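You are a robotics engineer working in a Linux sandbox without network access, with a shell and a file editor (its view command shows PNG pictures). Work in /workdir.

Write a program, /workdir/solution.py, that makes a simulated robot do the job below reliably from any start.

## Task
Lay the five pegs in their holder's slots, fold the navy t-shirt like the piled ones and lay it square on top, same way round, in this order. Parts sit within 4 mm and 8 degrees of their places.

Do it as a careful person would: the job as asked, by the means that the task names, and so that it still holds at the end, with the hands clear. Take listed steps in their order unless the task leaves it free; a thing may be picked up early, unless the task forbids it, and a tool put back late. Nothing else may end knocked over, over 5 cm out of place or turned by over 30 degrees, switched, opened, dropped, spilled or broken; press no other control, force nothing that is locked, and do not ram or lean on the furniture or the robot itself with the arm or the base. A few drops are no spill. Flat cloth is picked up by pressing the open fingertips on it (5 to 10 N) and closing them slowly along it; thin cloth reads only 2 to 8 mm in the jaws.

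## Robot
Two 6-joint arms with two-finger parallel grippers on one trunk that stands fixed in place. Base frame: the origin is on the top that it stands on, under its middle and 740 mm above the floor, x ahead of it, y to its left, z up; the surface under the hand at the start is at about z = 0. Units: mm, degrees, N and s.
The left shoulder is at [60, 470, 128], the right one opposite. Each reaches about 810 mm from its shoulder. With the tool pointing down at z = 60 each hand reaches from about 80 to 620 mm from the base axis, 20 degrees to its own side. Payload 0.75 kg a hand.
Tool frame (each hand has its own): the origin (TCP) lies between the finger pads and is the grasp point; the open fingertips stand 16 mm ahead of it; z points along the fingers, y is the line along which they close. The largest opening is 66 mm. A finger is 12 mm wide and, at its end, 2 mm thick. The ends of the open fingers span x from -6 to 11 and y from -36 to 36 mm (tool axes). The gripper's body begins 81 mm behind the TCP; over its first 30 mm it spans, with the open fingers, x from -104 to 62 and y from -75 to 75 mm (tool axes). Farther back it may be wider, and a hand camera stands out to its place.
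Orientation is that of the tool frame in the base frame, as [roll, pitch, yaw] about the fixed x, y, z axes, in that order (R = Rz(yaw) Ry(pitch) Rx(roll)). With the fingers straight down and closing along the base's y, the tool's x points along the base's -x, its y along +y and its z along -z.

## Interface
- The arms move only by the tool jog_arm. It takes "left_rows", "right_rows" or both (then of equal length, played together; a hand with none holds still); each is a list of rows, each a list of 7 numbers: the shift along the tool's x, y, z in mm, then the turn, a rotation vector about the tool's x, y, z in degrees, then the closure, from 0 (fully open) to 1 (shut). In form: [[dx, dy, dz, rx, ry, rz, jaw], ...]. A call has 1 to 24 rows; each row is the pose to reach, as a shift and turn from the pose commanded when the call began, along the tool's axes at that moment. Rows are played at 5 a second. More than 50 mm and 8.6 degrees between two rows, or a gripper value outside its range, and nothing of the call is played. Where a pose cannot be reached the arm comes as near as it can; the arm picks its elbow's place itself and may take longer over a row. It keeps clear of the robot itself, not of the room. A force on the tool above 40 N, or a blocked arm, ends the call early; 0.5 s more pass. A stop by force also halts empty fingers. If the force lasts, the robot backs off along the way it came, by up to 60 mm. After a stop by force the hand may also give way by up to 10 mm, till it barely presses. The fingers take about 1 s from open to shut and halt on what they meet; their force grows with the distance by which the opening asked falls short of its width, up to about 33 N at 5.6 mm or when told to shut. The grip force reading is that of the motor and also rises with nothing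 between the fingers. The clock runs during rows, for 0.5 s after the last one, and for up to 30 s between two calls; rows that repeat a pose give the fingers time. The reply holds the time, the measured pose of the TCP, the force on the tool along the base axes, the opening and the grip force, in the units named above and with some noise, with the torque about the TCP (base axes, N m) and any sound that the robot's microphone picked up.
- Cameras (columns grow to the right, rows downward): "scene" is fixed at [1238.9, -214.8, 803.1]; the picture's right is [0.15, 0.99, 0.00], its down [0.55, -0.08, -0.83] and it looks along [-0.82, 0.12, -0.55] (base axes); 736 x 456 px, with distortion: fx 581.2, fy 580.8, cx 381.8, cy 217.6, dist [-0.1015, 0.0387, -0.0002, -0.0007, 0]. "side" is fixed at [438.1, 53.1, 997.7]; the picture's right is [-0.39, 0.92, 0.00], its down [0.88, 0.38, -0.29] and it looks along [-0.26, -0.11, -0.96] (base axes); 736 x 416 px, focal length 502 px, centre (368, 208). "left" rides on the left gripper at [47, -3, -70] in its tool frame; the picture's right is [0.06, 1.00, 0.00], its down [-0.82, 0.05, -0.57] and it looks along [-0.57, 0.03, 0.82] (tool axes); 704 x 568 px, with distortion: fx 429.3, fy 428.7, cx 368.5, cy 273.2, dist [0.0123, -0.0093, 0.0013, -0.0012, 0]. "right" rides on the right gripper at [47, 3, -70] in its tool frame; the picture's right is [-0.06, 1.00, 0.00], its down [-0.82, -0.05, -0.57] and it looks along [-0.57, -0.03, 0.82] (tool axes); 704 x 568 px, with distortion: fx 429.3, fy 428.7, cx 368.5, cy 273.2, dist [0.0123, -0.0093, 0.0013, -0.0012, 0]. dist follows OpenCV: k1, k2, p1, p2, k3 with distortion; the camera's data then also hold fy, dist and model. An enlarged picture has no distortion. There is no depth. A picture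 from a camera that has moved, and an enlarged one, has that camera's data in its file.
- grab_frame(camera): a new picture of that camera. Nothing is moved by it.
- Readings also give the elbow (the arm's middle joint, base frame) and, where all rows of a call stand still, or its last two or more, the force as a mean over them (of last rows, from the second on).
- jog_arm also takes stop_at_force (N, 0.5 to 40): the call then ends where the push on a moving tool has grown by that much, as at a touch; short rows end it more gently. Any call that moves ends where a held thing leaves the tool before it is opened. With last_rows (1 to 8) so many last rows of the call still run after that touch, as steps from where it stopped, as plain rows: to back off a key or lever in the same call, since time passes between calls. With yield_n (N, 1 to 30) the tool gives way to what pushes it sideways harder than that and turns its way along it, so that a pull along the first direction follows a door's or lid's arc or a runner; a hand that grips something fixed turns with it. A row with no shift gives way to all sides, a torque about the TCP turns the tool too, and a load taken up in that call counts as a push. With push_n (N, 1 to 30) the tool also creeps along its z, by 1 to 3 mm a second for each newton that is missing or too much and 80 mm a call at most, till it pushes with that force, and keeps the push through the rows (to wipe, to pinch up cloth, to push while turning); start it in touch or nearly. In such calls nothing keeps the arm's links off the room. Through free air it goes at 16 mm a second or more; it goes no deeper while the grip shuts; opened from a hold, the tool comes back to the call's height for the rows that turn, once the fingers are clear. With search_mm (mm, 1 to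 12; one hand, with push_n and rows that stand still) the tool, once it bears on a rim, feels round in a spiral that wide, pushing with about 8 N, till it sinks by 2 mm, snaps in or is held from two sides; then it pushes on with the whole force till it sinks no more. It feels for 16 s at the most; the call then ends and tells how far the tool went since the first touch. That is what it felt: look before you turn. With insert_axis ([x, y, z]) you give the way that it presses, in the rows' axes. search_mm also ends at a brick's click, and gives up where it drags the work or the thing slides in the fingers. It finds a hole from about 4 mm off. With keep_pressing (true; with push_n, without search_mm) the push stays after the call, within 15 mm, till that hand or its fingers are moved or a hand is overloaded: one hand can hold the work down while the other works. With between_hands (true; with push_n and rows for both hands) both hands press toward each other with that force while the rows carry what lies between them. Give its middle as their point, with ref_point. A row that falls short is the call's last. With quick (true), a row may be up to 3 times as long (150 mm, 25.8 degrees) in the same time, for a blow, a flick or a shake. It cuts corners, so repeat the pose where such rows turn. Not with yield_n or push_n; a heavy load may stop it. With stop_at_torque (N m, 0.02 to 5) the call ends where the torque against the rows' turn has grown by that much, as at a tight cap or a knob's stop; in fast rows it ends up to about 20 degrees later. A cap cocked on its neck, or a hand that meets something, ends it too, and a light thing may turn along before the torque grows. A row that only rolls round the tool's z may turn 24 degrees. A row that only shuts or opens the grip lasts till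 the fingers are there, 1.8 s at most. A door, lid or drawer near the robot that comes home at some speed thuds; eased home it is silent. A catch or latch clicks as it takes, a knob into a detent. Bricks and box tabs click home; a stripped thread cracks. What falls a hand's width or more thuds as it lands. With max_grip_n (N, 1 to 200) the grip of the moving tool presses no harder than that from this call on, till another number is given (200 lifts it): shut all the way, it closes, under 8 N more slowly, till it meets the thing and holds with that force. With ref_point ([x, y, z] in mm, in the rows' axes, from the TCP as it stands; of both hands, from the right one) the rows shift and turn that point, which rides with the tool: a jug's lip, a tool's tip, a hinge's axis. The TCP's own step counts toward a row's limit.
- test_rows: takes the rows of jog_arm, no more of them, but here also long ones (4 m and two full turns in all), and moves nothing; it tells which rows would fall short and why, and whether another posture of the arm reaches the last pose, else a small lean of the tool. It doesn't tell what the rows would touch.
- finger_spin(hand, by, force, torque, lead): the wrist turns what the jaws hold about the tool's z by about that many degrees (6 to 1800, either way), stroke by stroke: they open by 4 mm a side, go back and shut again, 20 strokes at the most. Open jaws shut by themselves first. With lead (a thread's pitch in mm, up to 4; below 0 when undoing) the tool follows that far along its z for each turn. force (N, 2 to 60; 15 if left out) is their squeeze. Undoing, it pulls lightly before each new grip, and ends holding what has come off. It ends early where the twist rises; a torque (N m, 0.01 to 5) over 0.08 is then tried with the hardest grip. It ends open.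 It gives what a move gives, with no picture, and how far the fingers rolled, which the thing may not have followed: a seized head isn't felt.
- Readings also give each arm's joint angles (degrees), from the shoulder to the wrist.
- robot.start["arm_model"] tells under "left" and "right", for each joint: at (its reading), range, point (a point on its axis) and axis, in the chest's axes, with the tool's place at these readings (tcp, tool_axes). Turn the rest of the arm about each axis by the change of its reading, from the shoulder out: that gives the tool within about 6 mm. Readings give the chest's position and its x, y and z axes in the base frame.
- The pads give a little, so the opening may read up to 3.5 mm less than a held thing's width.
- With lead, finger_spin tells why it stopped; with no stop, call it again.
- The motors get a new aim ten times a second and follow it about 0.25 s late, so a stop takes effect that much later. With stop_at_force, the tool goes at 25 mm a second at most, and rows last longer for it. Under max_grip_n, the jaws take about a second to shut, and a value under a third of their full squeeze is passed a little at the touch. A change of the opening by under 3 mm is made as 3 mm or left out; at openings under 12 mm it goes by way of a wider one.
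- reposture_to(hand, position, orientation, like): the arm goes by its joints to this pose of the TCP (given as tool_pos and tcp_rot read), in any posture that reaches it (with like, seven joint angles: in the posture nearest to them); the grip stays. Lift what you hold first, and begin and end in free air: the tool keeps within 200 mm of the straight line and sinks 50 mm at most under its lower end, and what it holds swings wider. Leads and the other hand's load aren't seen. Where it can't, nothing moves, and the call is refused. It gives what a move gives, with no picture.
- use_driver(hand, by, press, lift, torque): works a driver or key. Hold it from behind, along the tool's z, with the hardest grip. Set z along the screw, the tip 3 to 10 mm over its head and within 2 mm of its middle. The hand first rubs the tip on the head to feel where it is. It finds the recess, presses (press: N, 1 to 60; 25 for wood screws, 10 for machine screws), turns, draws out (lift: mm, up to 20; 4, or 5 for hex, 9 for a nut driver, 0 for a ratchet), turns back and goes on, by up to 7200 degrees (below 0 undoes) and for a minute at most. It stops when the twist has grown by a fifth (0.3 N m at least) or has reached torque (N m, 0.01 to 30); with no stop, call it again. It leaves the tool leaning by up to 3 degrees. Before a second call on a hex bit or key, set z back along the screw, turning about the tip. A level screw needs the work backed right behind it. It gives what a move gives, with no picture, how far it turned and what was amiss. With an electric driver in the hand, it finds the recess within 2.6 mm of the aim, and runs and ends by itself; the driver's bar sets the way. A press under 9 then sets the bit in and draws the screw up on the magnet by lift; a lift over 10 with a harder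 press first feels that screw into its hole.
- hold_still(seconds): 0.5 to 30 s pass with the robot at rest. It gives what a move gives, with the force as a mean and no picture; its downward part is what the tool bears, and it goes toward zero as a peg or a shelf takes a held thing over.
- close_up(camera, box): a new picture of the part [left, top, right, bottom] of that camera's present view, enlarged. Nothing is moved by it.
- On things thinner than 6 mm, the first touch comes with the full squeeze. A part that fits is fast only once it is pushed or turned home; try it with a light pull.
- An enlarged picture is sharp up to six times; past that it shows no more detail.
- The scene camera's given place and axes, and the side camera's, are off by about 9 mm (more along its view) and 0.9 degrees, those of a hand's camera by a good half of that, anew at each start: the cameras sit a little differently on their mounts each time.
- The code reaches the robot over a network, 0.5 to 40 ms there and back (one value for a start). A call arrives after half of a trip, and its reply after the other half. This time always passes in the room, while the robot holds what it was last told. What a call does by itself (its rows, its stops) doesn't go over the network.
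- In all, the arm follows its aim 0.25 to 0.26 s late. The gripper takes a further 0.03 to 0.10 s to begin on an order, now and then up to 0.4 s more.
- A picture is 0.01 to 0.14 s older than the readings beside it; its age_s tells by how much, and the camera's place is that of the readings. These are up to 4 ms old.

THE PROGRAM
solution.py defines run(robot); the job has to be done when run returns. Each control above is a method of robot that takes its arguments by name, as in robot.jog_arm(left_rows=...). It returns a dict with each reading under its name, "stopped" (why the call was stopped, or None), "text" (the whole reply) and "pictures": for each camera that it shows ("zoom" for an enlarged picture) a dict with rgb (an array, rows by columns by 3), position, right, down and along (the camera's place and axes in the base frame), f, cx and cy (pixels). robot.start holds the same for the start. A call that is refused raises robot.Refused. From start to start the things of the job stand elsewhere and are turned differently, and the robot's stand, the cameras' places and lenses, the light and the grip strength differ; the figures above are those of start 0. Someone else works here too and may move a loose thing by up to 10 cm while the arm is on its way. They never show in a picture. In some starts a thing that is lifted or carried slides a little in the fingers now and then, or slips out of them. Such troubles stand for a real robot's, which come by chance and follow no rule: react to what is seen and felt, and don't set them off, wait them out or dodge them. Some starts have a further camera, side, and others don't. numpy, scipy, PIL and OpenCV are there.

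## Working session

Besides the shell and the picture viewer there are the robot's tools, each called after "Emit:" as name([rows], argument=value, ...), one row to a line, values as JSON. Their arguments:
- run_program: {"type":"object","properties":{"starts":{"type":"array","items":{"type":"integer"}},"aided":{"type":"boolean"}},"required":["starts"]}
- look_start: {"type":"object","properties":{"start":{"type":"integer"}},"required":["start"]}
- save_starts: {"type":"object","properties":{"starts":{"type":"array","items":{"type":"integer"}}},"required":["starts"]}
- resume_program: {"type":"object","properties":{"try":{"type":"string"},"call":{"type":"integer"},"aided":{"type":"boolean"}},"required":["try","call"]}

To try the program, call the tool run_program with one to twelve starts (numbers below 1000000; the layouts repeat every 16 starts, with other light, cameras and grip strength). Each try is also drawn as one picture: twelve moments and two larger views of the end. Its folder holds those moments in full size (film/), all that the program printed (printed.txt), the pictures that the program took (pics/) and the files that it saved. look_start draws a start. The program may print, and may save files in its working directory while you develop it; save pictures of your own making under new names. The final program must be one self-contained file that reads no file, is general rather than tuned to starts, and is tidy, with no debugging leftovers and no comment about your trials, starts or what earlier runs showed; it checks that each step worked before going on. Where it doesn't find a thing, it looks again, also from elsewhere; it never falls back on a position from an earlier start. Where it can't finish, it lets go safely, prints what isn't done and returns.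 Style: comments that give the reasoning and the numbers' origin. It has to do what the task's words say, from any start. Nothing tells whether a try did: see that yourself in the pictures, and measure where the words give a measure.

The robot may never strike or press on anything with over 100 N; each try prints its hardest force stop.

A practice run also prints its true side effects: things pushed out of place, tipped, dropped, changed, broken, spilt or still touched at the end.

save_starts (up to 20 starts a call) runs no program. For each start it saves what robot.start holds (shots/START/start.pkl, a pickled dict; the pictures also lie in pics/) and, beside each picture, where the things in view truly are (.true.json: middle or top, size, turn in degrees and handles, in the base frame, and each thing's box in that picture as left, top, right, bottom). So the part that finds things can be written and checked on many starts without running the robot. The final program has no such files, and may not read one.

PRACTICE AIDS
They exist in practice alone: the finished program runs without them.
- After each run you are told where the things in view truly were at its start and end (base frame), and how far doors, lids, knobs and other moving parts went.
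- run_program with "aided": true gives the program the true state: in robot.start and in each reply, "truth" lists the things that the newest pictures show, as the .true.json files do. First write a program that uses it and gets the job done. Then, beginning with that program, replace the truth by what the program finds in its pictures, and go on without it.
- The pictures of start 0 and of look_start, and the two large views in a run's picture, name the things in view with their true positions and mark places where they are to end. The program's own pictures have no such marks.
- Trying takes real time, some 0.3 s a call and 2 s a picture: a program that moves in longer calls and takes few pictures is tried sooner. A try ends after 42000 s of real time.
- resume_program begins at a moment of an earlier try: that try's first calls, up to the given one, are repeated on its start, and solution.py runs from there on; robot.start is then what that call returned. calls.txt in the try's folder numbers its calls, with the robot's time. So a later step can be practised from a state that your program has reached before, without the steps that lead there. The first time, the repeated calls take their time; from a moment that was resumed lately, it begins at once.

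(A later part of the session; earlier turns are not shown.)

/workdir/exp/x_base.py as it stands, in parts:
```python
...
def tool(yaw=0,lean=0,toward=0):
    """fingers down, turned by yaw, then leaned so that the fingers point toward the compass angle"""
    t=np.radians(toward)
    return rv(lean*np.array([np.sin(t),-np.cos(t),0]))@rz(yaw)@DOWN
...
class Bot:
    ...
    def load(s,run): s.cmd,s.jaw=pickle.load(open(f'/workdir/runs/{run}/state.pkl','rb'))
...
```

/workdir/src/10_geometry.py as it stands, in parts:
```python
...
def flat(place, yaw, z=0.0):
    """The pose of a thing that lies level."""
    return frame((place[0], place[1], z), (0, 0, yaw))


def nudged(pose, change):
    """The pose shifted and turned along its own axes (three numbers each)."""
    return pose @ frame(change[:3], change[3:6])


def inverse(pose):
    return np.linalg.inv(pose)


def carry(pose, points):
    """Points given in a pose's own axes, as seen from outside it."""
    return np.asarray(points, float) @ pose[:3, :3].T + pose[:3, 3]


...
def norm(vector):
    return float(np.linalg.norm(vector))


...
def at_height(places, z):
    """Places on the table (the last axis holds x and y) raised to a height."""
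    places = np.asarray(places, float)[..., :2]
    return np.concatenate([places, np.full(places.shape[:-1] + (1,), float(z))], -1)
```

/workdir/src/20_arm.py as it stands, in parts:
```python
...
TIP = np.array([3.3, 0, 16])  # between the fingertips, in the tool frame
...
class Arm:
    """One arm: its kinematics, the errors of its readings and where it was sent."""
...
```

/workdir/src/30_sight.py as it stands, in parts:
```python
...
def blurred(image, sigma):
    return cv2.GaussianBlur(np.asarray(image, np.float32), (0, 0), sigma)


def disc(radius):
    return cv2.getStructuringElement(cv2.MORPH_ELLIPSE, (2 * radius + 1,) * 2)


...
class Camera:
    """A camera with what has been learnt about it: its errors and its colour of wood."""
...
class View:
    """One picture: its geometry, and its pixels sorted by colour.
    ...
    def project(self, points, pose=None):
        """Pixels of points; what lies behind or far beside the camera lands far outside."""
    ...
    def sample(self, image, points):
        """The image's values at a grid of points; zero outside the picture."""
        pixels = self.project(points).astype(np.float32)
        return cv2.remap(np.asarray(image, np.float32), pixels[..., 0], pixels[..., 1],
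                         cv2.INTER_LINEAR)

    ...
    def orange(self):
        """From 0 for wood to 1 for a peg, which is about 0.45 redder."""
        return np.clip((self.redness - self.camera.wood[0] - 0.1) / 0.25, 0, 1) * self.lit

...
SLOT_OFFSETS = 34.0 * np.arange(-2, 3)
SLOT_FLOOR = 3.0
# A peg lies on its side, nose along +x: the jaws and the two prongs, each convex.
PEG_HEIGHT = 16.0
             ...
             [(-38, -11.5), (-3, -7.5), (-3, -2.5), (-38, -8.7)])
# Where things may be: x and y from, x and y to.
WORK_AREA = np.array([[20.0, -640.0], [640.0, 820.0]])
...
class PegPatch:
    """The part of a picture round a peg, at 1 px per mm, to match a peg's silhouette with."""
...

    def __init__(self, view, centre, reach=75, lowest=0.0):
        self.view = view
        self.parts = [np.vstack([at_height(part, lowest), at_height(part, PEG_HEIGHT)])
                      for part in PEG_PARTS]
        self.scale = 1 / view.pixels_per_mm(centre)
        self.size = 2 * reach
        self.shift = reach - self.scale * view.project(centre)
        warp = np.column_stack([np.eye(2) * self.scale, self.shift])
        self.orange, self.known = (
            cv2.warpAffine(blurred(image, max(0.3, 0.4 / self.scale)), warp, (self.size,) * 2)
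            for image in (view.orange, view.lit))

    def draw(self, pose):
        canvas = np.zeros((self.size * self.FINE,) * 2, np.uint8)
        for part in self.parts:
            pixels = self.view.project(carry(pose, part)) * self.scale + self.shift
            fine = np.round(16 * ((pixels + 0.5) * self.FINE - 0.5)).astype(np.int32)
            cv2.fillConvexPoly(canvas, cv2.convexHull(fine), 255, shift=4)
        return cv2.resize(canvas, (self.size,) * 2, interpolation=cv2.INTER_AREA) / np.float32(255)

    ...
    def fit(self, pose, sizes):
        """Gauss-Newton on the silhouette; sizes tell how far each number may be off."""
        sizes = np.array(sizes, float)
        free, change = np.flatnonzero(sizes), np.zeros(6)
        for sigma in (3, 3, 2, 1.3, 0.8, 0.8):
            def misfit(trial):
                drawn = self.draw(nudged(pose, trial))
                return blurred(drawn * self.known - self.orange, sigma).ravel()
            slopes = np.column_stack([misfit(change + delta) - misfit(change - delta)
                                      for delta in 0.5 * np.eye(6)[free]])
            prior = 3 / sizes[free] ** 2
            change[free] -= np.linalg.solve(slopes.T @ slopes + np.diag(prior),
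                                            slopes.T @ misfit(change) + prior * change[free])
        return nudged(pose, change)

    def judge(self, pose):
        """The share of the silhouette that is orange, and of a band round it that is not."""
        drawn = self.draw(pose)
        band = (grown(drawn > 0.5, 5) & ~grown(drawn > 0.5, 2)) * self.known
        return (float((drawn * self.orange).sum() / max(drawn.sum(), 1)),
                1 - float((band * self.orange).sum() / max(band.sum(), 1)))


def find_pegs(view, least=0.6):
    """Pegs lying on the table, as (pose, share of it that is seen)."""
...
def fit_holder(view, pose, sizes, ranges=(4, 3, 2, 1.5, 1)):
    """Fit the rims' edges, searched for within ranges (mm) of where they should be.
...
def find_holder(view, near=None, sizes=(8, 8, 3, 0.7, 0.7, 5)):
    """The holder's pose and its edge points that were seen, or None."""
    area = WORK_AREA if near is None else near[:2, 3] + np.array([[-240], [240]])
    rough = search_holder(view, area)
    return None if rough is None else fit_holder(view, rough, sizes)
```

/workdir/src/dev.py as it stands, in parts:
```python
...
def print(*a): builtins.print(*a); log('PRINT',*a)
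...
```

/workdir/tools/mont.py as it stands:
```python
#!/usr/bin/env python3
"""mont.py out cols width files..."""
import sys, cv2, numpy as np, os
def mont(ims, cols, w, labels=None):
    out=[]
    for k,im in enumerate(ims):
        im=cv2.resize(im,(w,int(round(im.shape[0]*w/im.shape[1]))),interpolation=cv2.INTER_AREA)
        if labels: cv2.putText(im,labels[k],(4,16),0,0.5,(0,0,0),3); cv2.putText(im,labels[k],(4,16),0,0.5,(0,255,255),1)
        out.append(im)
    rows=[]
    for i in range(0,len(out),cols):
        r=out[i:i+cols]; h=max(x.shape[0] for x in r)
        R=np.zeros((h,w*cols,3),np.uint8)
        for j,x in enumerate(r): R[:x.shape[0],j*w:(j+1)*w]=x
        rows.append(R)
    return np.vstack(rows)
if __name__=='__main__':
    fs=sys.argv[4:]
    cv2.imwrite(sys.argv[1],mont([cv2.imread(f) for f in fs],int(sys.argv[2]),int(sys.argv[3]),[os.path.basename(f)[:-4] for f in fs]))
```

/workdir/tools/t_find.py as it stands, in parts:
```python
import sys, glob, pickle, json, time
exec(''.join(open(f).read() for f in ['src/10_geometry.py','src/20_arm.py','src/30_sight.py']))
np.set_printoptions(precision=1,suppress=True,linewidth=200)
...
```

View /workdir/v/a.png

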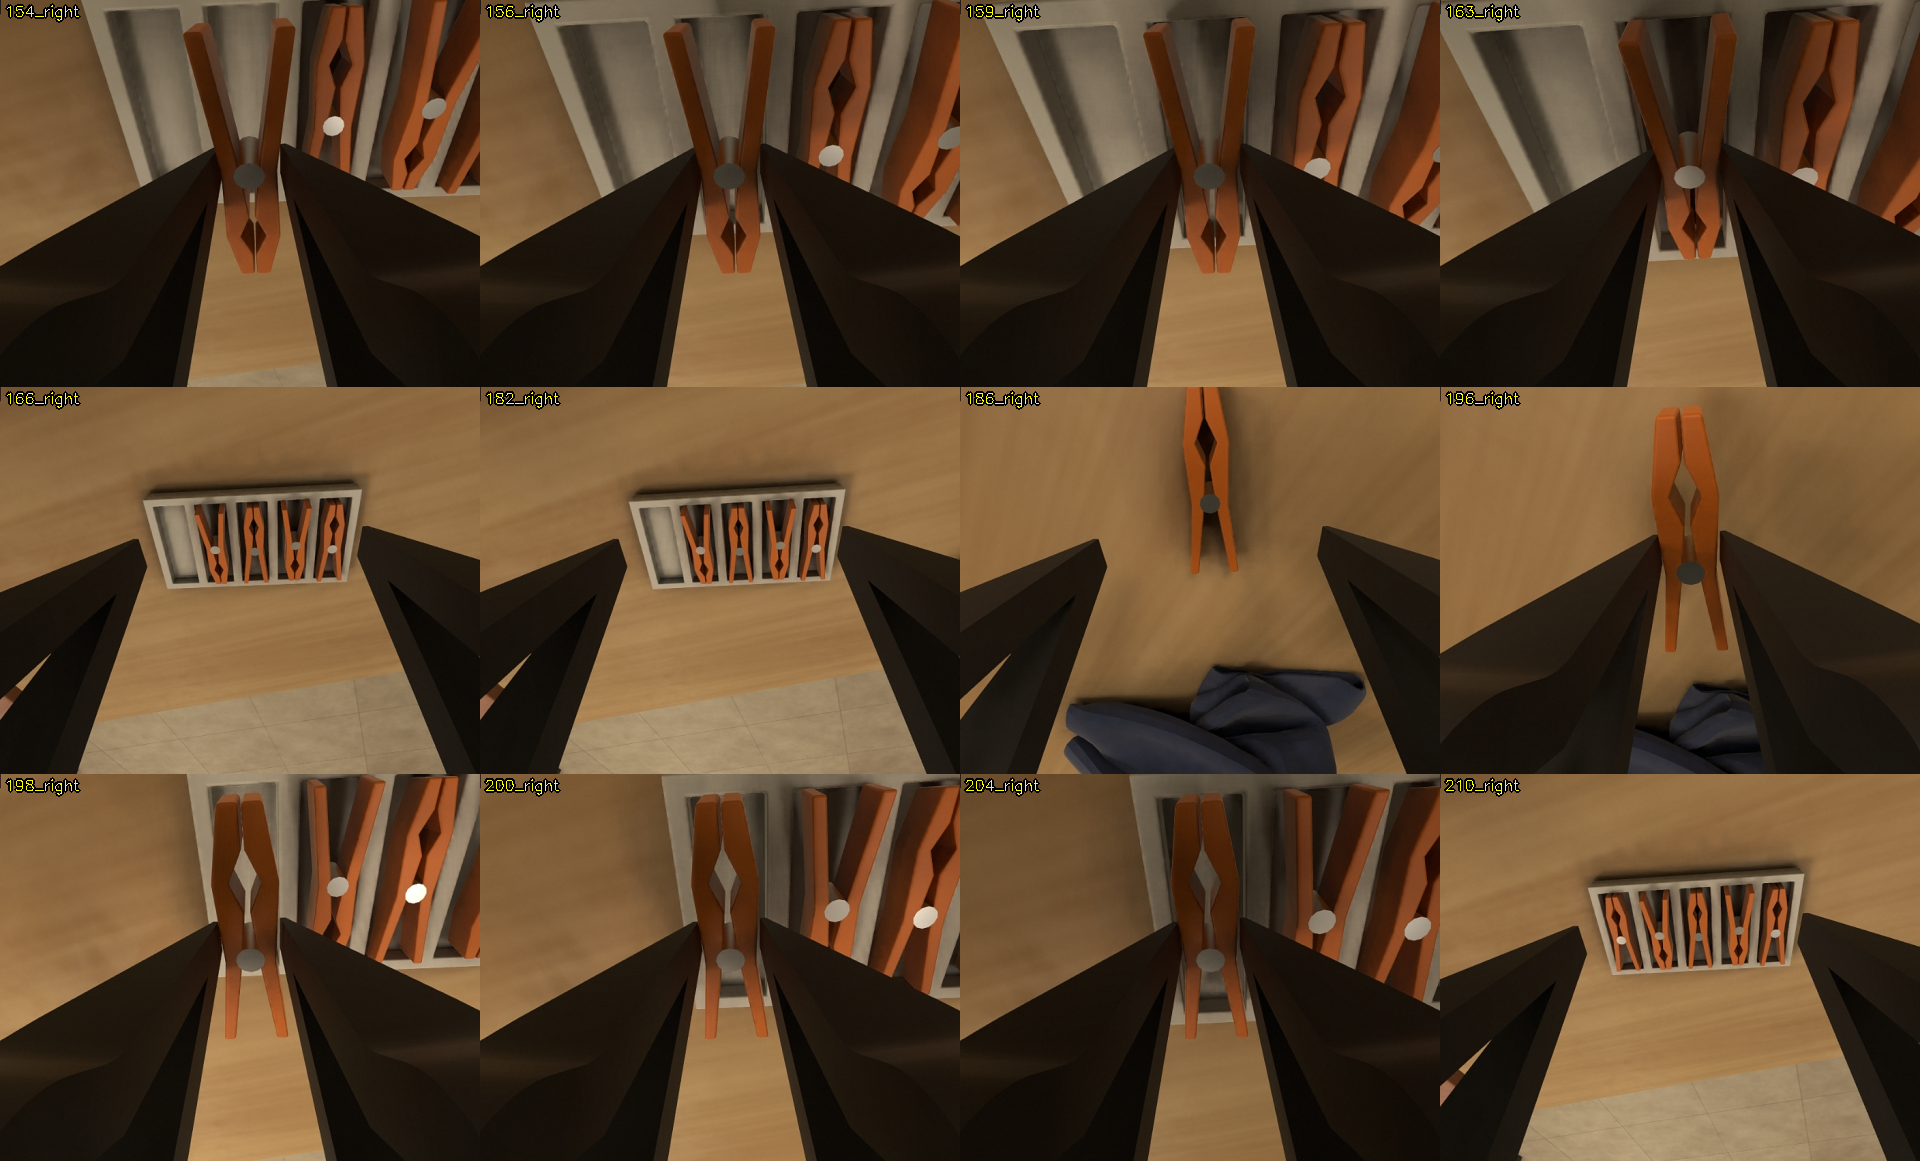

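```bash
cd /workdir; cat > tools/lib.py <<'E'
import sys, glob, pickle, json, time, os
sys.path.insert(0,'/workdir/tools')
from mont import mont
exec(''.join(open(f).read() for f in sorted(glob.glob('/workdir/src/[0-8]*.py'))))
np.set_printoptions(precision=1,suppress=True,linewidth=200)
log=print
class Run:
    def __init__(s,d,state='state'):
        s.d=f'/workdir/runs/{d}'; s.st=pickle.load(open(f'{s.d}/{state}.pkl' if '/' not in state else f'/workdir/runs/{state}.pkl','rb')); start=pickle.load(open('/workdir/shots/0/start.pkl','rb')); s.cams={}
        for n,c in s.st['cams'].items():
            arm=None
            if n!='scene': arm=Arm(n,start); arm.__dict__.update(s.st['arms'][n])
            cam=s.cams[n]=Camera(n,arm); cam.errors[:]=c['errors']; cam.wood_samples=c['wood_samples']; cam.fingers=c['fingers']
    def files(s,cam=''): return sorted(glob.glob(f'{s.d}/pics/*{cam}.png'))
    def view(s,n):
        f=n if isinstance(n,str) else glob.glob(f'{s.d}/pics/{n:03d}_*.png')[0]
        p=json.load(open(f[:-4]+'.json')); p['rgb']=cv2.imread(f)[...,::-1].copy(); return View(s.cams[os.path.basename(f)[:-4].split('_')[1]],p)
def rectify(v,pose,z,half=(60,100),res=6):
    g=np.stack(np.meshgrid(np.arange(-half[1],half[1],1/res),np.arange(-half[0],half[0],1/res)),-1)[...,::-1]
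    return v.sample(v.rgb[...,::-1],carry(pose,at_height(g,z))).clip(0,255).astype('u1')
E
cat > /tmp/a.py <<'E'
exec(open('/workdir/tools/lib.py').read())
R=Run('010_start5'); print([os.path.basename(f)[:3] for f in R.files('right')])
ims=[]
for n in (186,196,154):
    v=R.view(n); im=cv2.resize(v.rgb[:400,220:520,::-1],None,fx=2.2,fy=2.2,interpolation=cv2.INTER_CUBIC); ims.append(np.clip(im*1.5,0,255).astype('u1'))
cv2.imwrite('/workdir/v/a.png',np.hstack(ims))
f=R.files('right')
v=R.view(f[8]); H=find_holder(v); im=rectify(v,H[0],15,res=7)
for y in SLOT_OFFSETS: cv2.rectangle(im,(int((100+y-13)*7),20*7),(int((100+y+13)*7),100*7),(0,0,255))
cv2.rectangle(im,(12*7,14*7),(188*7,106*7),(0,0,255)); cv2.imwrite('/workdir/v/b.png',im); print(f[8])
E
python3 /tmp/a.py
```

```text
['000', '028', '031', '034', '037', '040', '043', '045', '050', '054', '061', '064', '066', '070', '074', '077', '080', '084', '090', '092', '094', '098', '103', '107', '110', '113', '117', '122', '125', '127', '131', '135', '137', '141', '145', '152', '154', '156', '159', '163', '166', '182', '186', '196', '198', '200', '204', '210']
/workdir/runs/010_start5/pics/050_right.png
```

View /workdir/v/a.png

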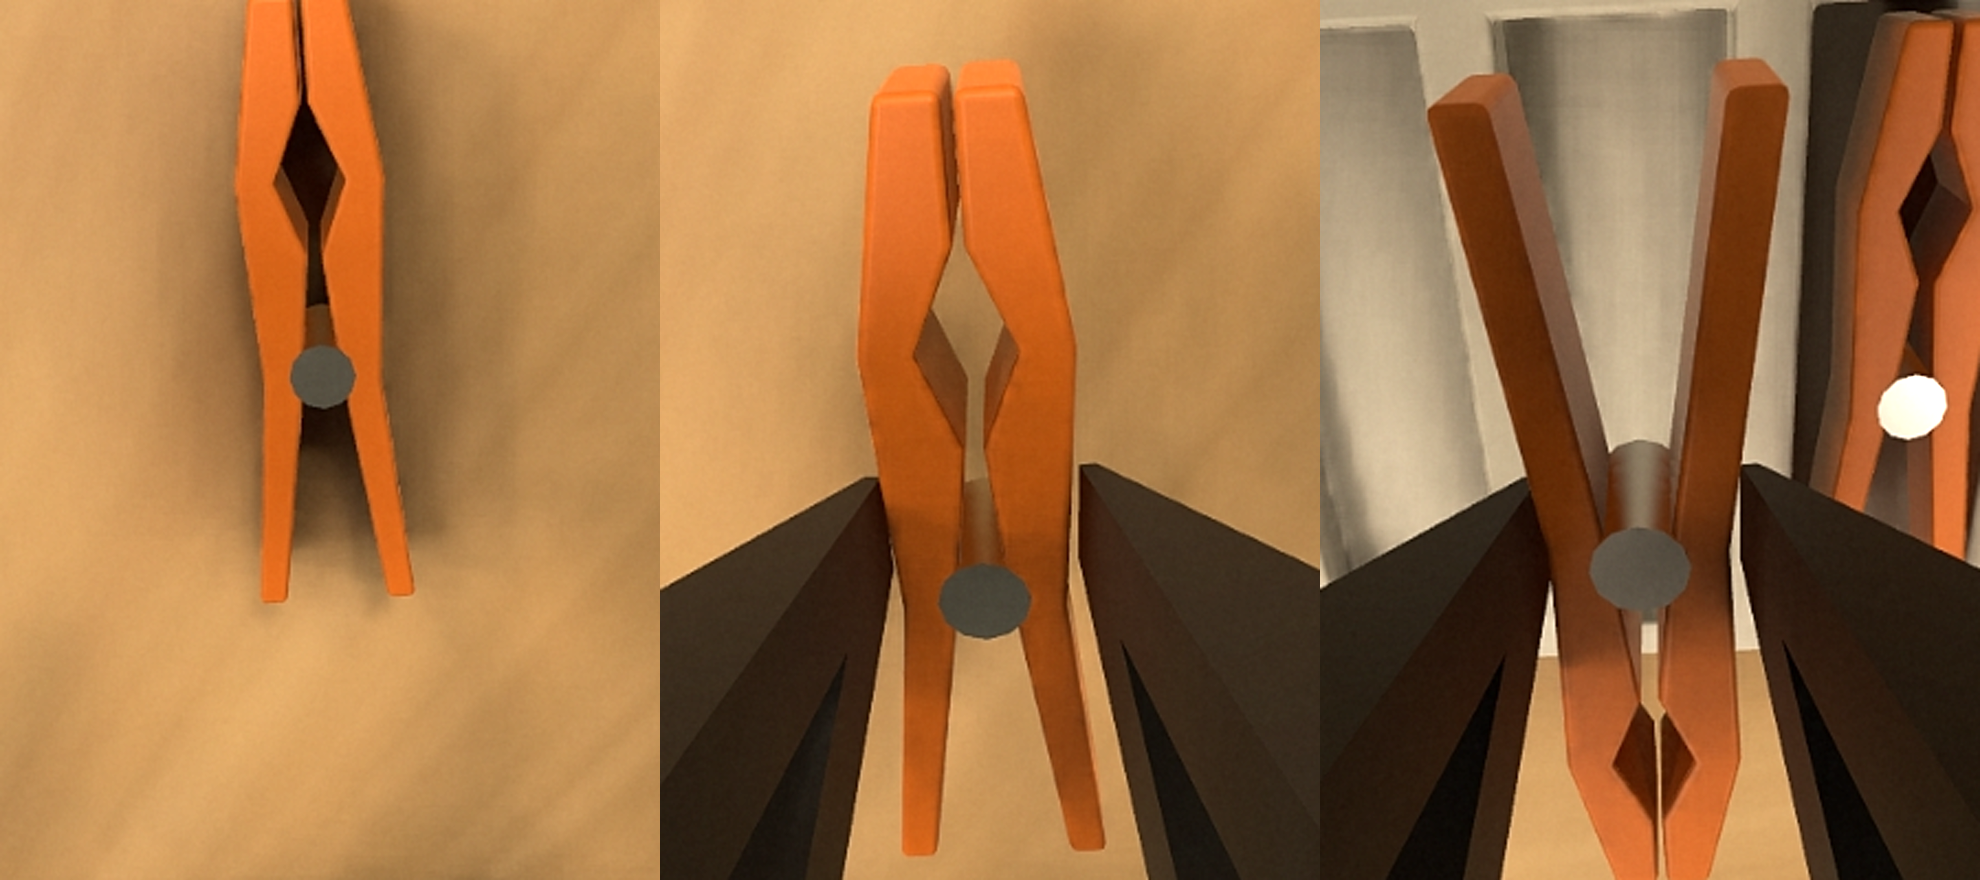

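View /workdir/v/b.png

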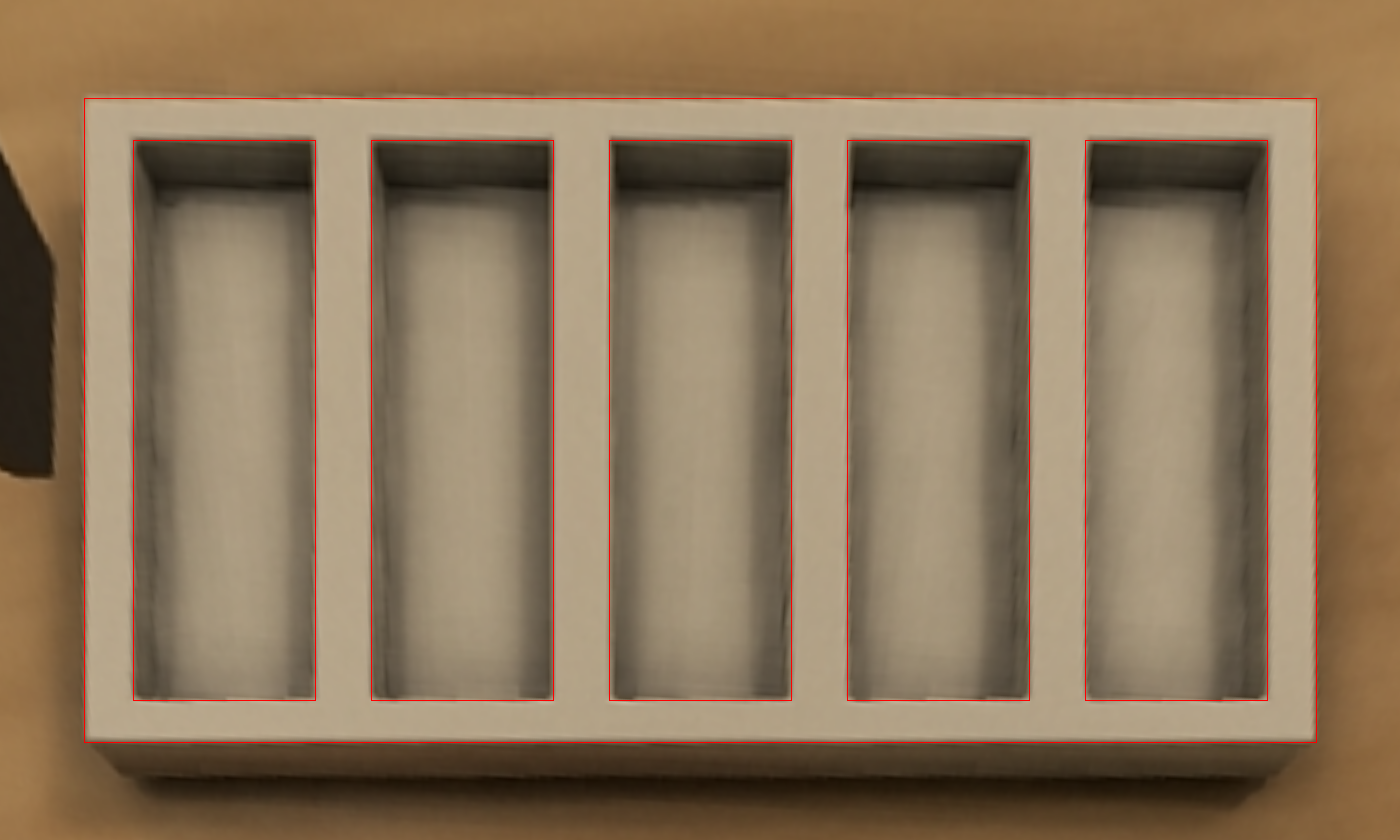

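```bash
cd /workdir; grep -B12 -A3 'met the rim' runs/010_start5/log.txt | cut -c1-150 | head -40; cat > /tmp/a.py <<'E'
exec(open('/workdir/tools/lib.py').read())
import re
data=[]
for run in ('010_start5','010_start0'):
    R=Run(run); L=open(R.d+'/log.txt').read().split('\n'); files=[f for f in R.files() if '/000_' not in f]; k=-1; last=None
    for l in L:
        if l.startswith('    pic'): k+=1
        if l.startswith('  sighted'):
            v=R.view(files[k]); P=find_pegs(v,.3); P=[p for p,s in P if norm(p[:2,3]-v.tool[:2,3])<30 and p[1,3]>(-260 if run[-1]=='0' else -400)]
            last=P[0] if P else None
            if P: data.append((v,last,(5,5,0,0,0,5)))
        if l.startswith('  in hand') and last is not None:
            v=R.view(files[k]); t=v.tool.copy(); p=last.copy(); p[:3,3]=carry(t,TIP)-(0,0,6.5); 
            data.append((v,PegPatch(v,p[:3,3]).fit(p,(8,2,4,0,0,2)),(5,2,4,0,0,2))); last=None
print(len(data))
def shape(s):
    h,wn,xw,ww,xs,ws,wt,tt,wi,z0,z1=s
    parts=([(xs,ws),(xw,ww),(h,wn),(h,-wn),(xw,-ww),(xs,-ws)],[(-h,wt),(xs,ws),(xs,wi),(-h,wt-tt)],[(-h,-wt),(xs,-ws),(xs,-wi),(-h,tt-wt)])
    return [np.vstack([at_height(p,z0),at_height(p,z1)]) for p in parts]
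s=np.array([38,4.9,19,8.4,-3,7.5,11.5,2.8,2.5,0,16.]); patches=[PegPatch(v,carry(p,(0,0,8)),55) for v,p,_ in data]; poses=[p for _,p,_ in data]
for pa in patches:
    m=(pa.orange>.5).astype('u1'); c,_=cv2.findContours(cv2.morphologyEx(m,cv2.MORPH_CLOSE,disc(1)),cv2.RETR_EXTERNAL,cv2.CHAIN_APPROX_NONE)
for it in range(8):
    n=len(s); H=np.zeros((n,n)); g=np.zeros(n); tot=0
    for i,(pa,(v,_,sz)) in enumerate(zip(patches,data)):
        pa.parts=shape(s); poses[i]=pa.fit(poses[i],sz)
        d0=pa.draw(poses[i]); inner=cv2.erode((d0>.5).astype('u1'),disc(2))>0
        def mis(ss,ch):
            pa.parts=shape(ss); return blurred((pa.draw(nudged(poses[i],ch))*pa.known-pa.orange)*~inner,.8).ravel()
        z=np.zeros(6); r=mis(s,z); tot+=r@r
        A=np.column_stack([mis(s+d,z)-mis(s-d,z) for d in .5*np.eye(n)]); B=np.column_stack([mis(s,d)-mis(s,-d) for d in .5*np.eye(6)[np.flatnonzero(sz)]])
        A-=B@np.linalg.lstsq(B,A,rcond=None)[0]; H+=A.T@A; g+=A.T@r
    s=s-np.linalg.solve(H+2*np.eye(n),g); print(round(tot),s.round(2).tolist())
ims=[]
for pa,p in zip(patches,poses):
    pa.parts=shape(s); ims.append((np.dstack([pa.draw(p),pa.orange,pa.orange*.7+.3*pa.known])*255).astype('u1'))
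cv2.imwrite('/workdir/v/a.png',mont([cv2.resize(i,None,fx=3,fy=3) for i in ims],6,330))
E
python3 /tmp/a.py
```

```text
  servo [-1.2  0.5 19.1] [-1.2  0.5 18.9] holder [ 313.2 -249.     0.1] 82
    t=156.8 w=189 #87 n=1 r tip=[ 319.  -214.8   27.7] miss=[ 0.8  0.1 -0.3] F=[ 2.8  2.7 -1.1] w=18.4
    t=157.5 w=189 #88 n=1 r tip=[ 317.7 -215.9   27.7] miss=[-0.5 -1.  -0.3] F=[-0.2 -0.8 -0.8] w=18.4
    t=158.3 w=190 #89 n=1 r tip=[ 318.3 -214.4   27.9] miss=[ 0.1  0.5 -0.1] F=[ 1.2  1.2 -0.9] w=18.4
    pic 90 {'camera': 'right'}
  in hand 0.74 1.0 [ 0.2 -0.  -0.1] [-0.1 -0.4  0. ]
  servo [ 0.   0.7 18.4] [ 0.   0.8 18.9] holder [ 312.9 -248.9    0.1] 81
    t=159.5 w=192 #91 n=3 r tip=[ 318.3 -213.6   20.3] miss=[0.5 1.1 3.2] F=[0.6 0.4 6.5] w=18.4
    t=160.2 w=193 #92 n=1 r tip=[ 318.6 -213.8   19.1] miss=[0.8 0.9 2. ] F=[ 0.1 -0.8  6.2] w=18.4
    pic 93 {'camera': 'right'}
  in hand 0.72 0.99 [-1.5  0.1 -0.5] [-0.1  6.   0.9]
  servo [-0.7  0.9 13.6] [-1.1  2.1  6. ] holder [ 313.1 -248.7   -0.1] 73
PRINT pegs: a peg met the rim
    t=161.5 w=195 #94 n=3 r tip=[ 318.8 -213.9   47.6] miss=[1.  0.8 0.4] F=[-0.2  0.6 -2. ] w=25.4
    t=163.4 w=196 #95 n=7 r tip=[ 233. -227.  168.] miss=[ 3.   2.  -1.1] F=[ 2.   1.  -0.6] w=65.9
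    pic 96 {'camera': 'right'}
--
  in hand 0.73 1.0 [ 0.1 -0.  -0.3] [-0.1  1.   0.1]
  servo [-0.4  0.1 27.8] [-0.4  0.4 26.7] holder [ 313.4 -248.7   -0.2] 60
    t=203.5 w=240 #137 n=1 r tip=[ 301.5 -280.6   23.8] miss=[-0.7  0.1 -1.1] F=[0.3 0.3 1.2] w=18.4
    t=204.2 w=241 #138 n=1 r tip=[ 302.  -280.5   24.9] miss=[-0.2  0.2 -0.1] F=[ 2.7  2.4 -2.3] w=18.4
    pic 139 {'camera': 'right'}
  in hand 0.74 0.99 [ 0.3 -0.  -0.3] [-0.2  0.1  0. ]
  servo [-0.1  0.6 18. ] [-0.1  1.1 18.2] holder [ 313.5 -248.8    0.3] 53
    t=205.5 w=243 #140 n=3 r tip=[ 303.5 -280.2   17.3] miss=[1.6 0.6 2.6] F=[1.1 0.7 7.2] w=18.4
    t=206.2 w=244 #141 n=1 r tip=[ 303.7 -279.9   16.5] miss=[1.7 0.9 1.8] F=[-0.5 -0.8  7.1] w=18.4
    pic 142 {'camera': 'right'}
  in hand 0.7 0.99 [-1.8  0.1 -0.1] [-0.1  7.3  0.6]
  servo [ 0.   1.2 14.6] [-0.5  1.7  5.6] holder [ 312.9 -248.6   -0.2] 58
PRINT pegs: a peg met the rim
    t=207.4 w=247 #143 n=3 r tip=[ 302.2 -280.4   44.5] miss=[ 0.3  0.3 -0.2] F=[ 0.1  0.  -2.9] w=25.4
    t=209.4 w=248 #144 n=7 r tip=[ 230.8 -229.   165.7] miss=[ 1.1 -0.  -3.4] F=[ 0.9 -0.1 -1.7] w=65.6
    pic 145 {'camera': 'right'}
26
866 [37.87, 5.0, 19.2, 8.57, -1.75, 7.33, 11.31, 3.38, 2.78, 0.39, 15.41]
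763 [37.78, 5.01, 19.21, 8.61, -0.41, 7.27, 11.27, 3.52, 2.79, 0.44, 15.09]
712 [37.93, 5.03, 19.21, 8.65, 0.45, 7.26, 11.28, 3.59, 2.77, 0.51, 14.68]
707 [38.06, 5.03, 19.23, 8.66, 0.92, 7.26, 11.28, 3.63, 2.74, 0.82, 14.41]
728 [38.2, 5.03, 19.23, 8.69, 1.24, 7.27, 11.3, 3.67, 2.69, 1.2, 14.1]
735 [38.29, 5.02, 19.23, 8.7, 1.39, 7.28, 11.31, 3.72, 2.67, 1.61, 13.89]
751 [38.36, 5.03, 19.2, 8.71, 1.55, 7.28, 11.31, 3.75, 2.66, 1.82, 13.73]
759 [38.39, 5.01, 19.2, 8.71, 1.64, 7.28, 11.31, 3.77, 2.63, 2.32, 13.76]
```

View /workdir/v/a.png

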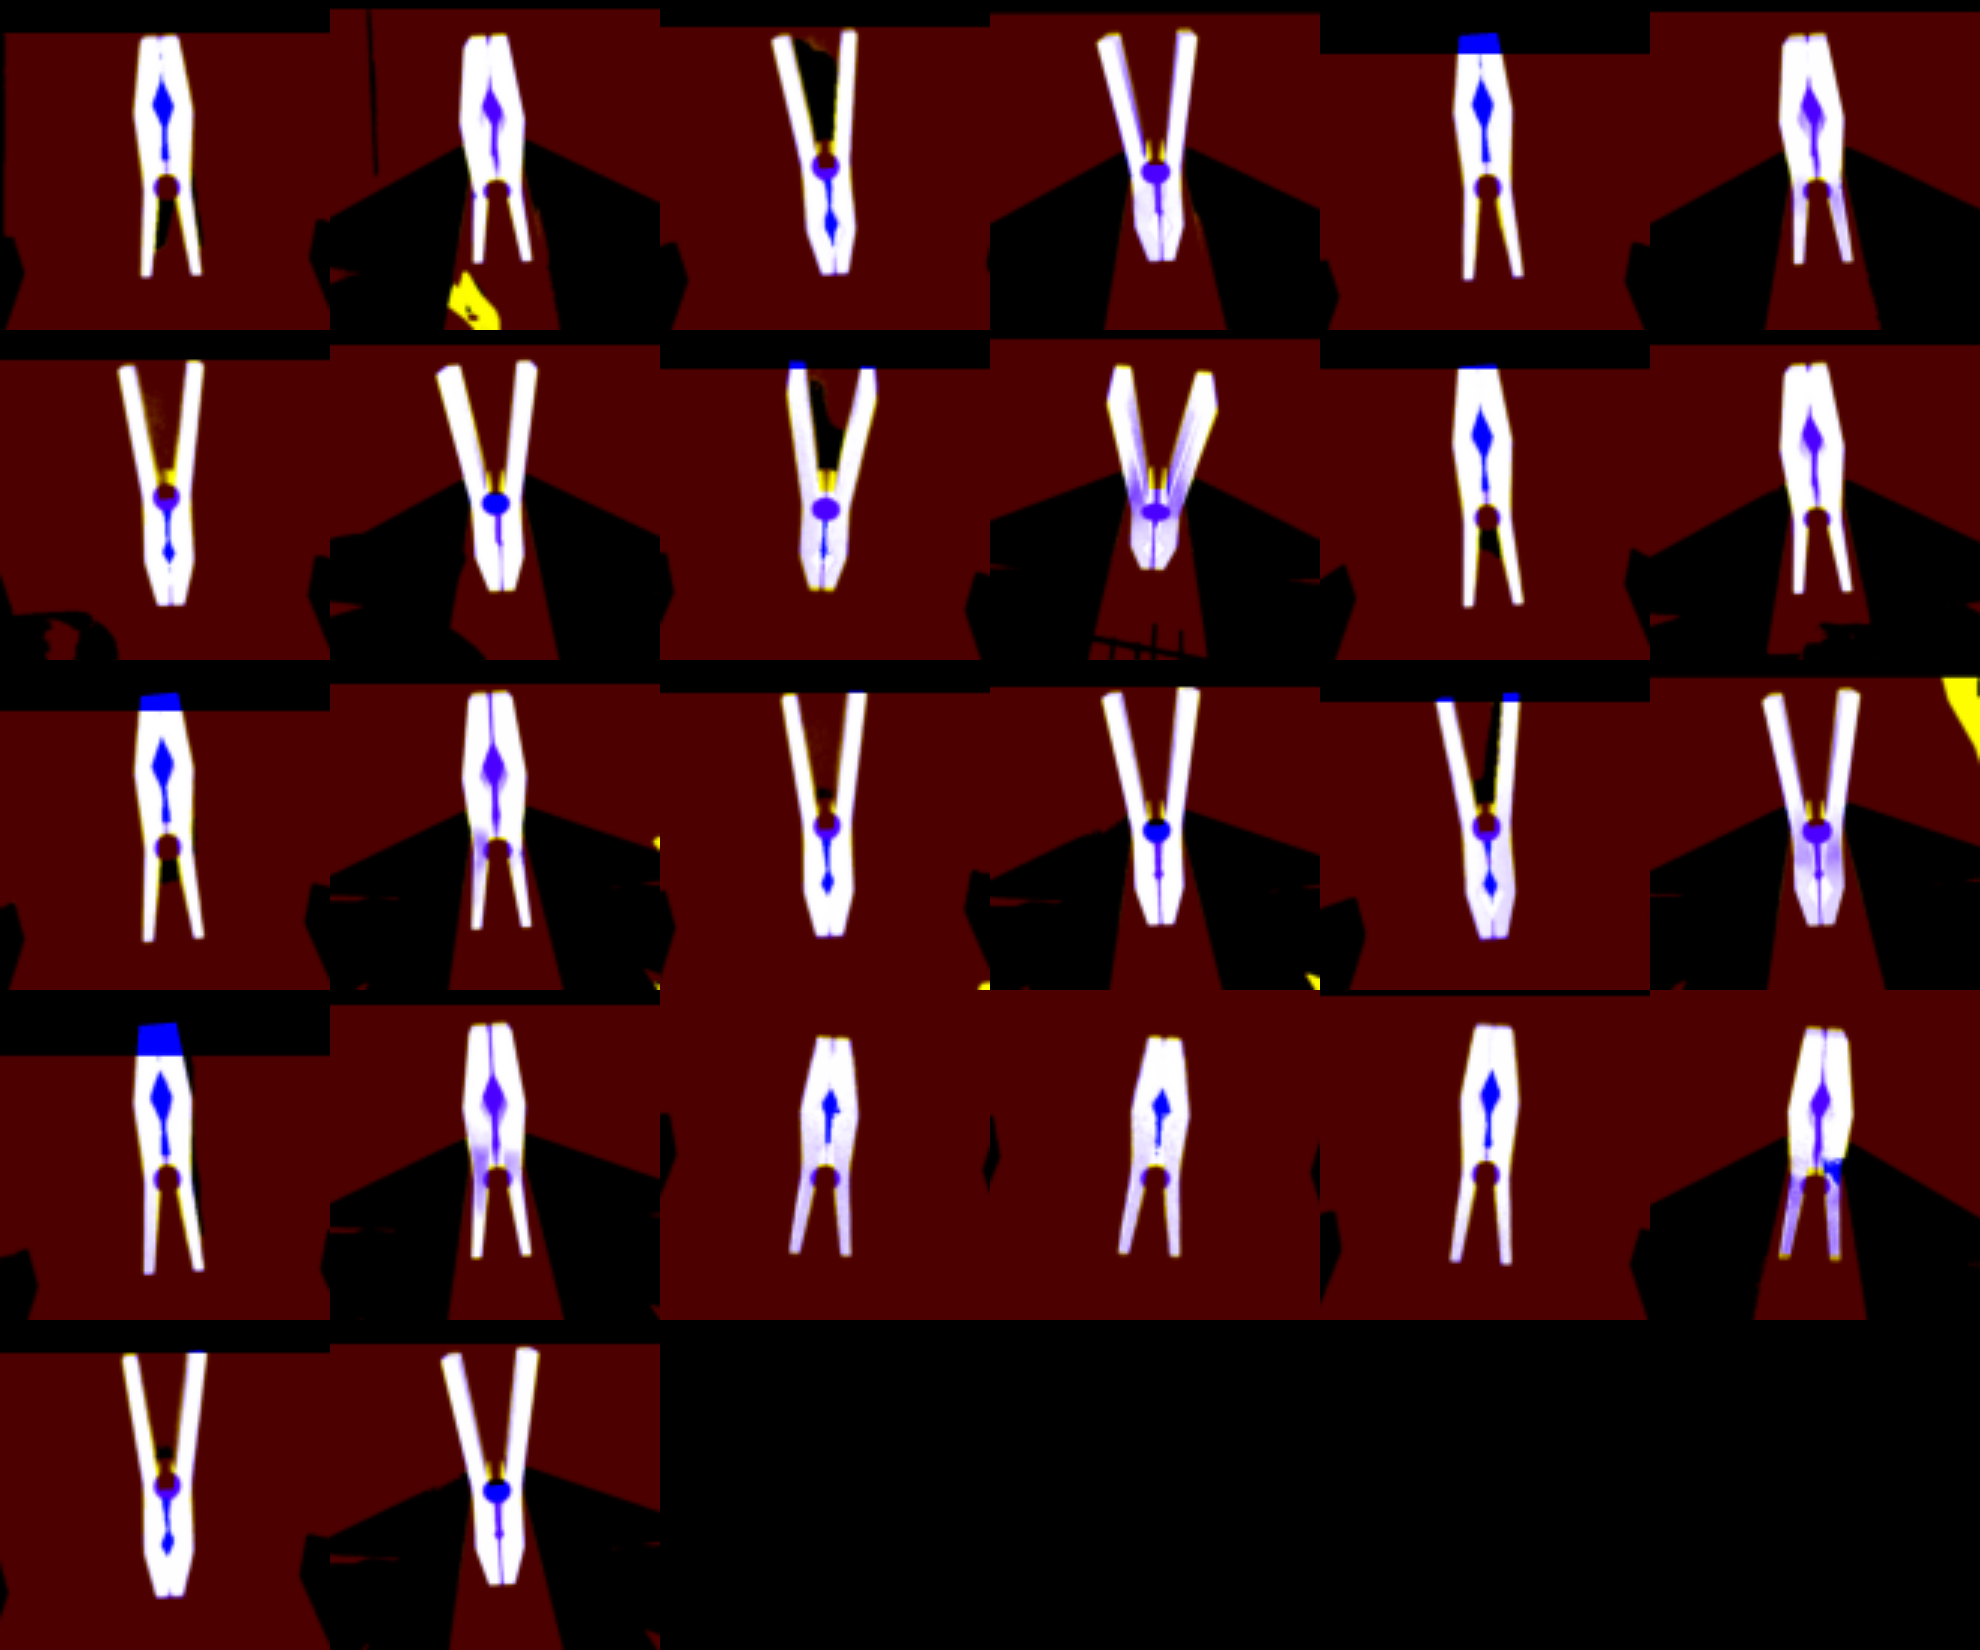

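```bash
cd /workdir; python3 - <<'E'
s=open('/tmp/a.py').read()
s=s.replace("for it in range(8):","CORE=[(-10,3.6),(-3,4.8),(20,4.8),(35,1.2),(35,-1.2),(20,-4.8),(-3,-4.8),(-10,-3.6)]; CORE=[np.vstack([at_height(CORE,0),at_height(CORE,16)])]\nfor pa,p in zip(patches,poses):\n    pa.parts=CORE; k=1-pa.draw(p); pa.orange=pa.orange*k; pa.known=pa.known*k\nfor it in range(10):")
s=s.replace("*~inner","")
s=s.replace("s=np.array([38,4.9,19,8.4,-3,7.5,11.5,2.8,2.5,0,16.])","s=np.array([38,5,19,8.6,-3,7.4,11.3,3.5,2.5,1,15.])")
open('/tmp/a.py','w').write(s)
E
python3 /tmp/a.py
```

```text
26
565 [38.0, 5.04, 19.46, 8.55, -3.15, 7.39, 11.38, 3.55, 2.75, 1.36, 14.76]
548 [38.04, 5.03, 19.71, 8.54, -3.27, 7.41, 11.39, 3.58, 2.81, 1.58, 14.64]
547 [38.09, 5.03, 19.89, 8.53, -3.37, 7.42, 11.41, 3.61, 2.83, 1.62, 14.53]
546 [38.11, 5.02, 20.04, 8.53, -3.49, 7.43, 11.41, 3.62, 2.86, 1.69, 14.5]
546 [38.12, 5.02, 20.08, 8.53, -3.47, 7.44, 11.42, 3.62, 2.85, 1.71, 14.43]
545 [38.15, 5.01, 20.14, 8.53, -3.5, 7.44, 11.42, 3.63, 2.87, 1.7, 14.36]
546 [38.18, 5.02, 20.16, 8.53, -3.52, 7.45, 11.43, 3.63, 2.87, 1.6, 14.27]
546 [38.18, 5.02, 20.16, 8.53, -3.48, 7.45, 11.43, 3.63, 2.85, 1.61, 14.25]
546 [38.22, 5.02, 20.19, 8.54, -3.59, 7.46, 11.45, 3.65, 2.88, 1.59, 14.17]
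545 [38.24, 5.02, 20.21, 8.54, -3.61, 7.47, 11.46, 3.64, 2.87, 1.49, 14.06]
```

```bash
cd /workdir; python3 - <<'E'
import re
s=open('src/30_sight.py').read()
s=s.replace('''SLOT_FLOOR = 3.0
''','''SLOT_FLOOR = 6.0
''')
s=s[:s.index("# A peg lies on its side")]+'''# A peg lies on its side, nose along +x. Its silhouette is made of the jaws and the two
# prongs, each convex and 13 mm high; the grey spring and the gaps in its core are not orange.
PEG_HEIGHT = 16.0
PEG_BOTTOM, PEG_TOP = 1.6, 14.4
PEG_PARTS = ([(-3.5, 7.45), (20, 8.5), (38.1, 5), (38.1, -5), (20, -8.5), (-3.5, -7.45)],
             [(-38.1, 11.4), (-3.5, 7.45), (-3.5, 2.85), (-38.1, 7.8)],
             [(-38.1, -11.4), (-3.5, -7.45), (-3.5, -2.85), (-38.1, -7.8)])
PEG_CORE = [(-10, 3.6), (-3, 4.8), (20, 4.8), (35, 1.2), (35, -1.2), (20, -4.8), (-3, -4.8),
            (-10, -3.6)]
'''+s[s.index("# Where things may be"):]
s=s.replace('''reach=75, lowest=0.0):
        self.view = view
        self.parts = [np.vstack([at_height(part, lowest), at_height(part, PEG_HEIGHT)])
                      for part in PEG_PARTS]
''','''reach=75, lowest=PEG_BOTTOM):
        self.view = view
        *self.parts, self.core = (np.vstack([at_height(part, lowest), at_height(part, PEG_TOP)])
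                                  for part in (*PEG_PARTS, PEG_CORE))
''')
s=s.replace('''    def draw(self, pose):
        canvas = np.zeros((self.size * self.FINE,) * 2, np.uint8)
        for part in self.parts:''','''    def draw(self, pose, parts=None):
        canvas = np.zeros((self.size * self.FINE,) * 2, np.uint8)
        for part in parts or self.parts:''')
s=s.replace('''            def misfit(trial):
                drawn = self.draw(nudged(pose, trial))
                return blurred(drawn * self.known - self.orange, sigma).ravel()
''','''            weight = 1 - self.draw(nudged(pose, change), [self.core]) * (sigma < 2.5)

            def misfit(trial):
                drawn = self.draw(nudged(pose, trial))
                return blurred(weight * (drawn * self.known - self.orange), sigma).ravel()
''')
s=s.replace("for sigma in (3, 3, 2, 1.3, 0.8, 0.8):","for sigma in (3, 3, 2, 1.3, 1, 0.8, 0.8):")
open('src/30_sight.py','w').write(s)
E
cat > /tmp/a.py <<'E'
exec(open('/workdir/tools/lib.py').read())
R=Run('010_start5'); ims=[]
for n,sl,turn in ((159,3,180),(163,3,180),(103,1,180),(107,1,180),(135,2,0),(204,4,0)):
    v=R.view(n); H=fit_holder(v,flat((313.2,-248.8),166.5),(4,4,3,.4,.4,2),(2.5,2,1.5,1)); Hp=H[0] if H else flat((312.4,-250.6),166.5)
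    p=nudged(Hp,(0,SLOT_OFFSETS[sl],0,0,0,turn)); p[:3,3]=carry(v.tool,TIP)-(0,0,7); pa=PegPatch(v,p[:3,3])
    for i in range(3): p=pa.fit(p,(8,1,3,.5,5,2))
    e=carry(inverse(nudged(Hp,(0,SLOT_OFFSETS[sl],0,0,0,turn)))@p,[(-38,0,0),(38,0,0)])-[(-38,0,0),(38,0,0)]; print(n,e[0],e[1],pa.judge(p),(inverse(v.tool)@p)[:3,3])
    im=cv2.resize(np.clip(v.rgb[:400,200:540,::-1]*1.7,0,255).astype('u1'),None,fx=2,fy=2,interpolation=cv2.INTER_CUBIC); U=lambda P:((v.project(P)-(200,0))*2+.5).round().astype('i4')
    for part in PEG_PARTS: cv2.polylines(im,[U(carry(p,at_height(part,PEG_TOP)))],True,(0,255,0))
    for y in SLOT_OFFSETS: cv2.polylines(im,[U(carry(Hp,[(-40,y-13,15),(40,y-13,15),(40,y+13,15),(-40,y+13,15)]))],True,(255,0,0))
    if H:
        for u in U(carry(*H)): cv2.circle(im,tuple(u),2,(0,0,255),-1)
    ims.append(im)
cv2.imwrite('/workdir/v/a.png',mont(ims,3,660))
E
python3 /tmp/a.py
```

```text
159 [-0.6  0.6 20. ] [-0.6  0.7 19.9] (0.7405098080635071, 0.9977784377988428) [ 0.4 -0.4 20.7]
163 [-0.9  1.2 17.5] [-1.8  1.7  6. ] (0.7080108523368835, 0.9866228811442852) [ 2.6 -0.3 20.9]
103 [-1.9  0.6 21.3] [-1.9  0.5 20.2] (0.7492413520812988, 0.9990052098874003) [ 0.9 -0.4 23.3]
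107 [-0.7  0.8 21.1] [-0.7  0.8 19.6] (0.744340181350708, 0.9983468162827194) [ 0.9 -0.4 23.3]
135 [ 1.1  0.5 17.5] [ 0.6  0.2 26.1] (0.7829827070236206, 0.9999244825157803) [ 0.3 -0.4 23.1]
204 [ 1.9  0.  17.3] [ 1.4 -0.1 25.7] (0.78815096616745, 0.9999250343025778) [ 0.7 -0.4 25.2]
```

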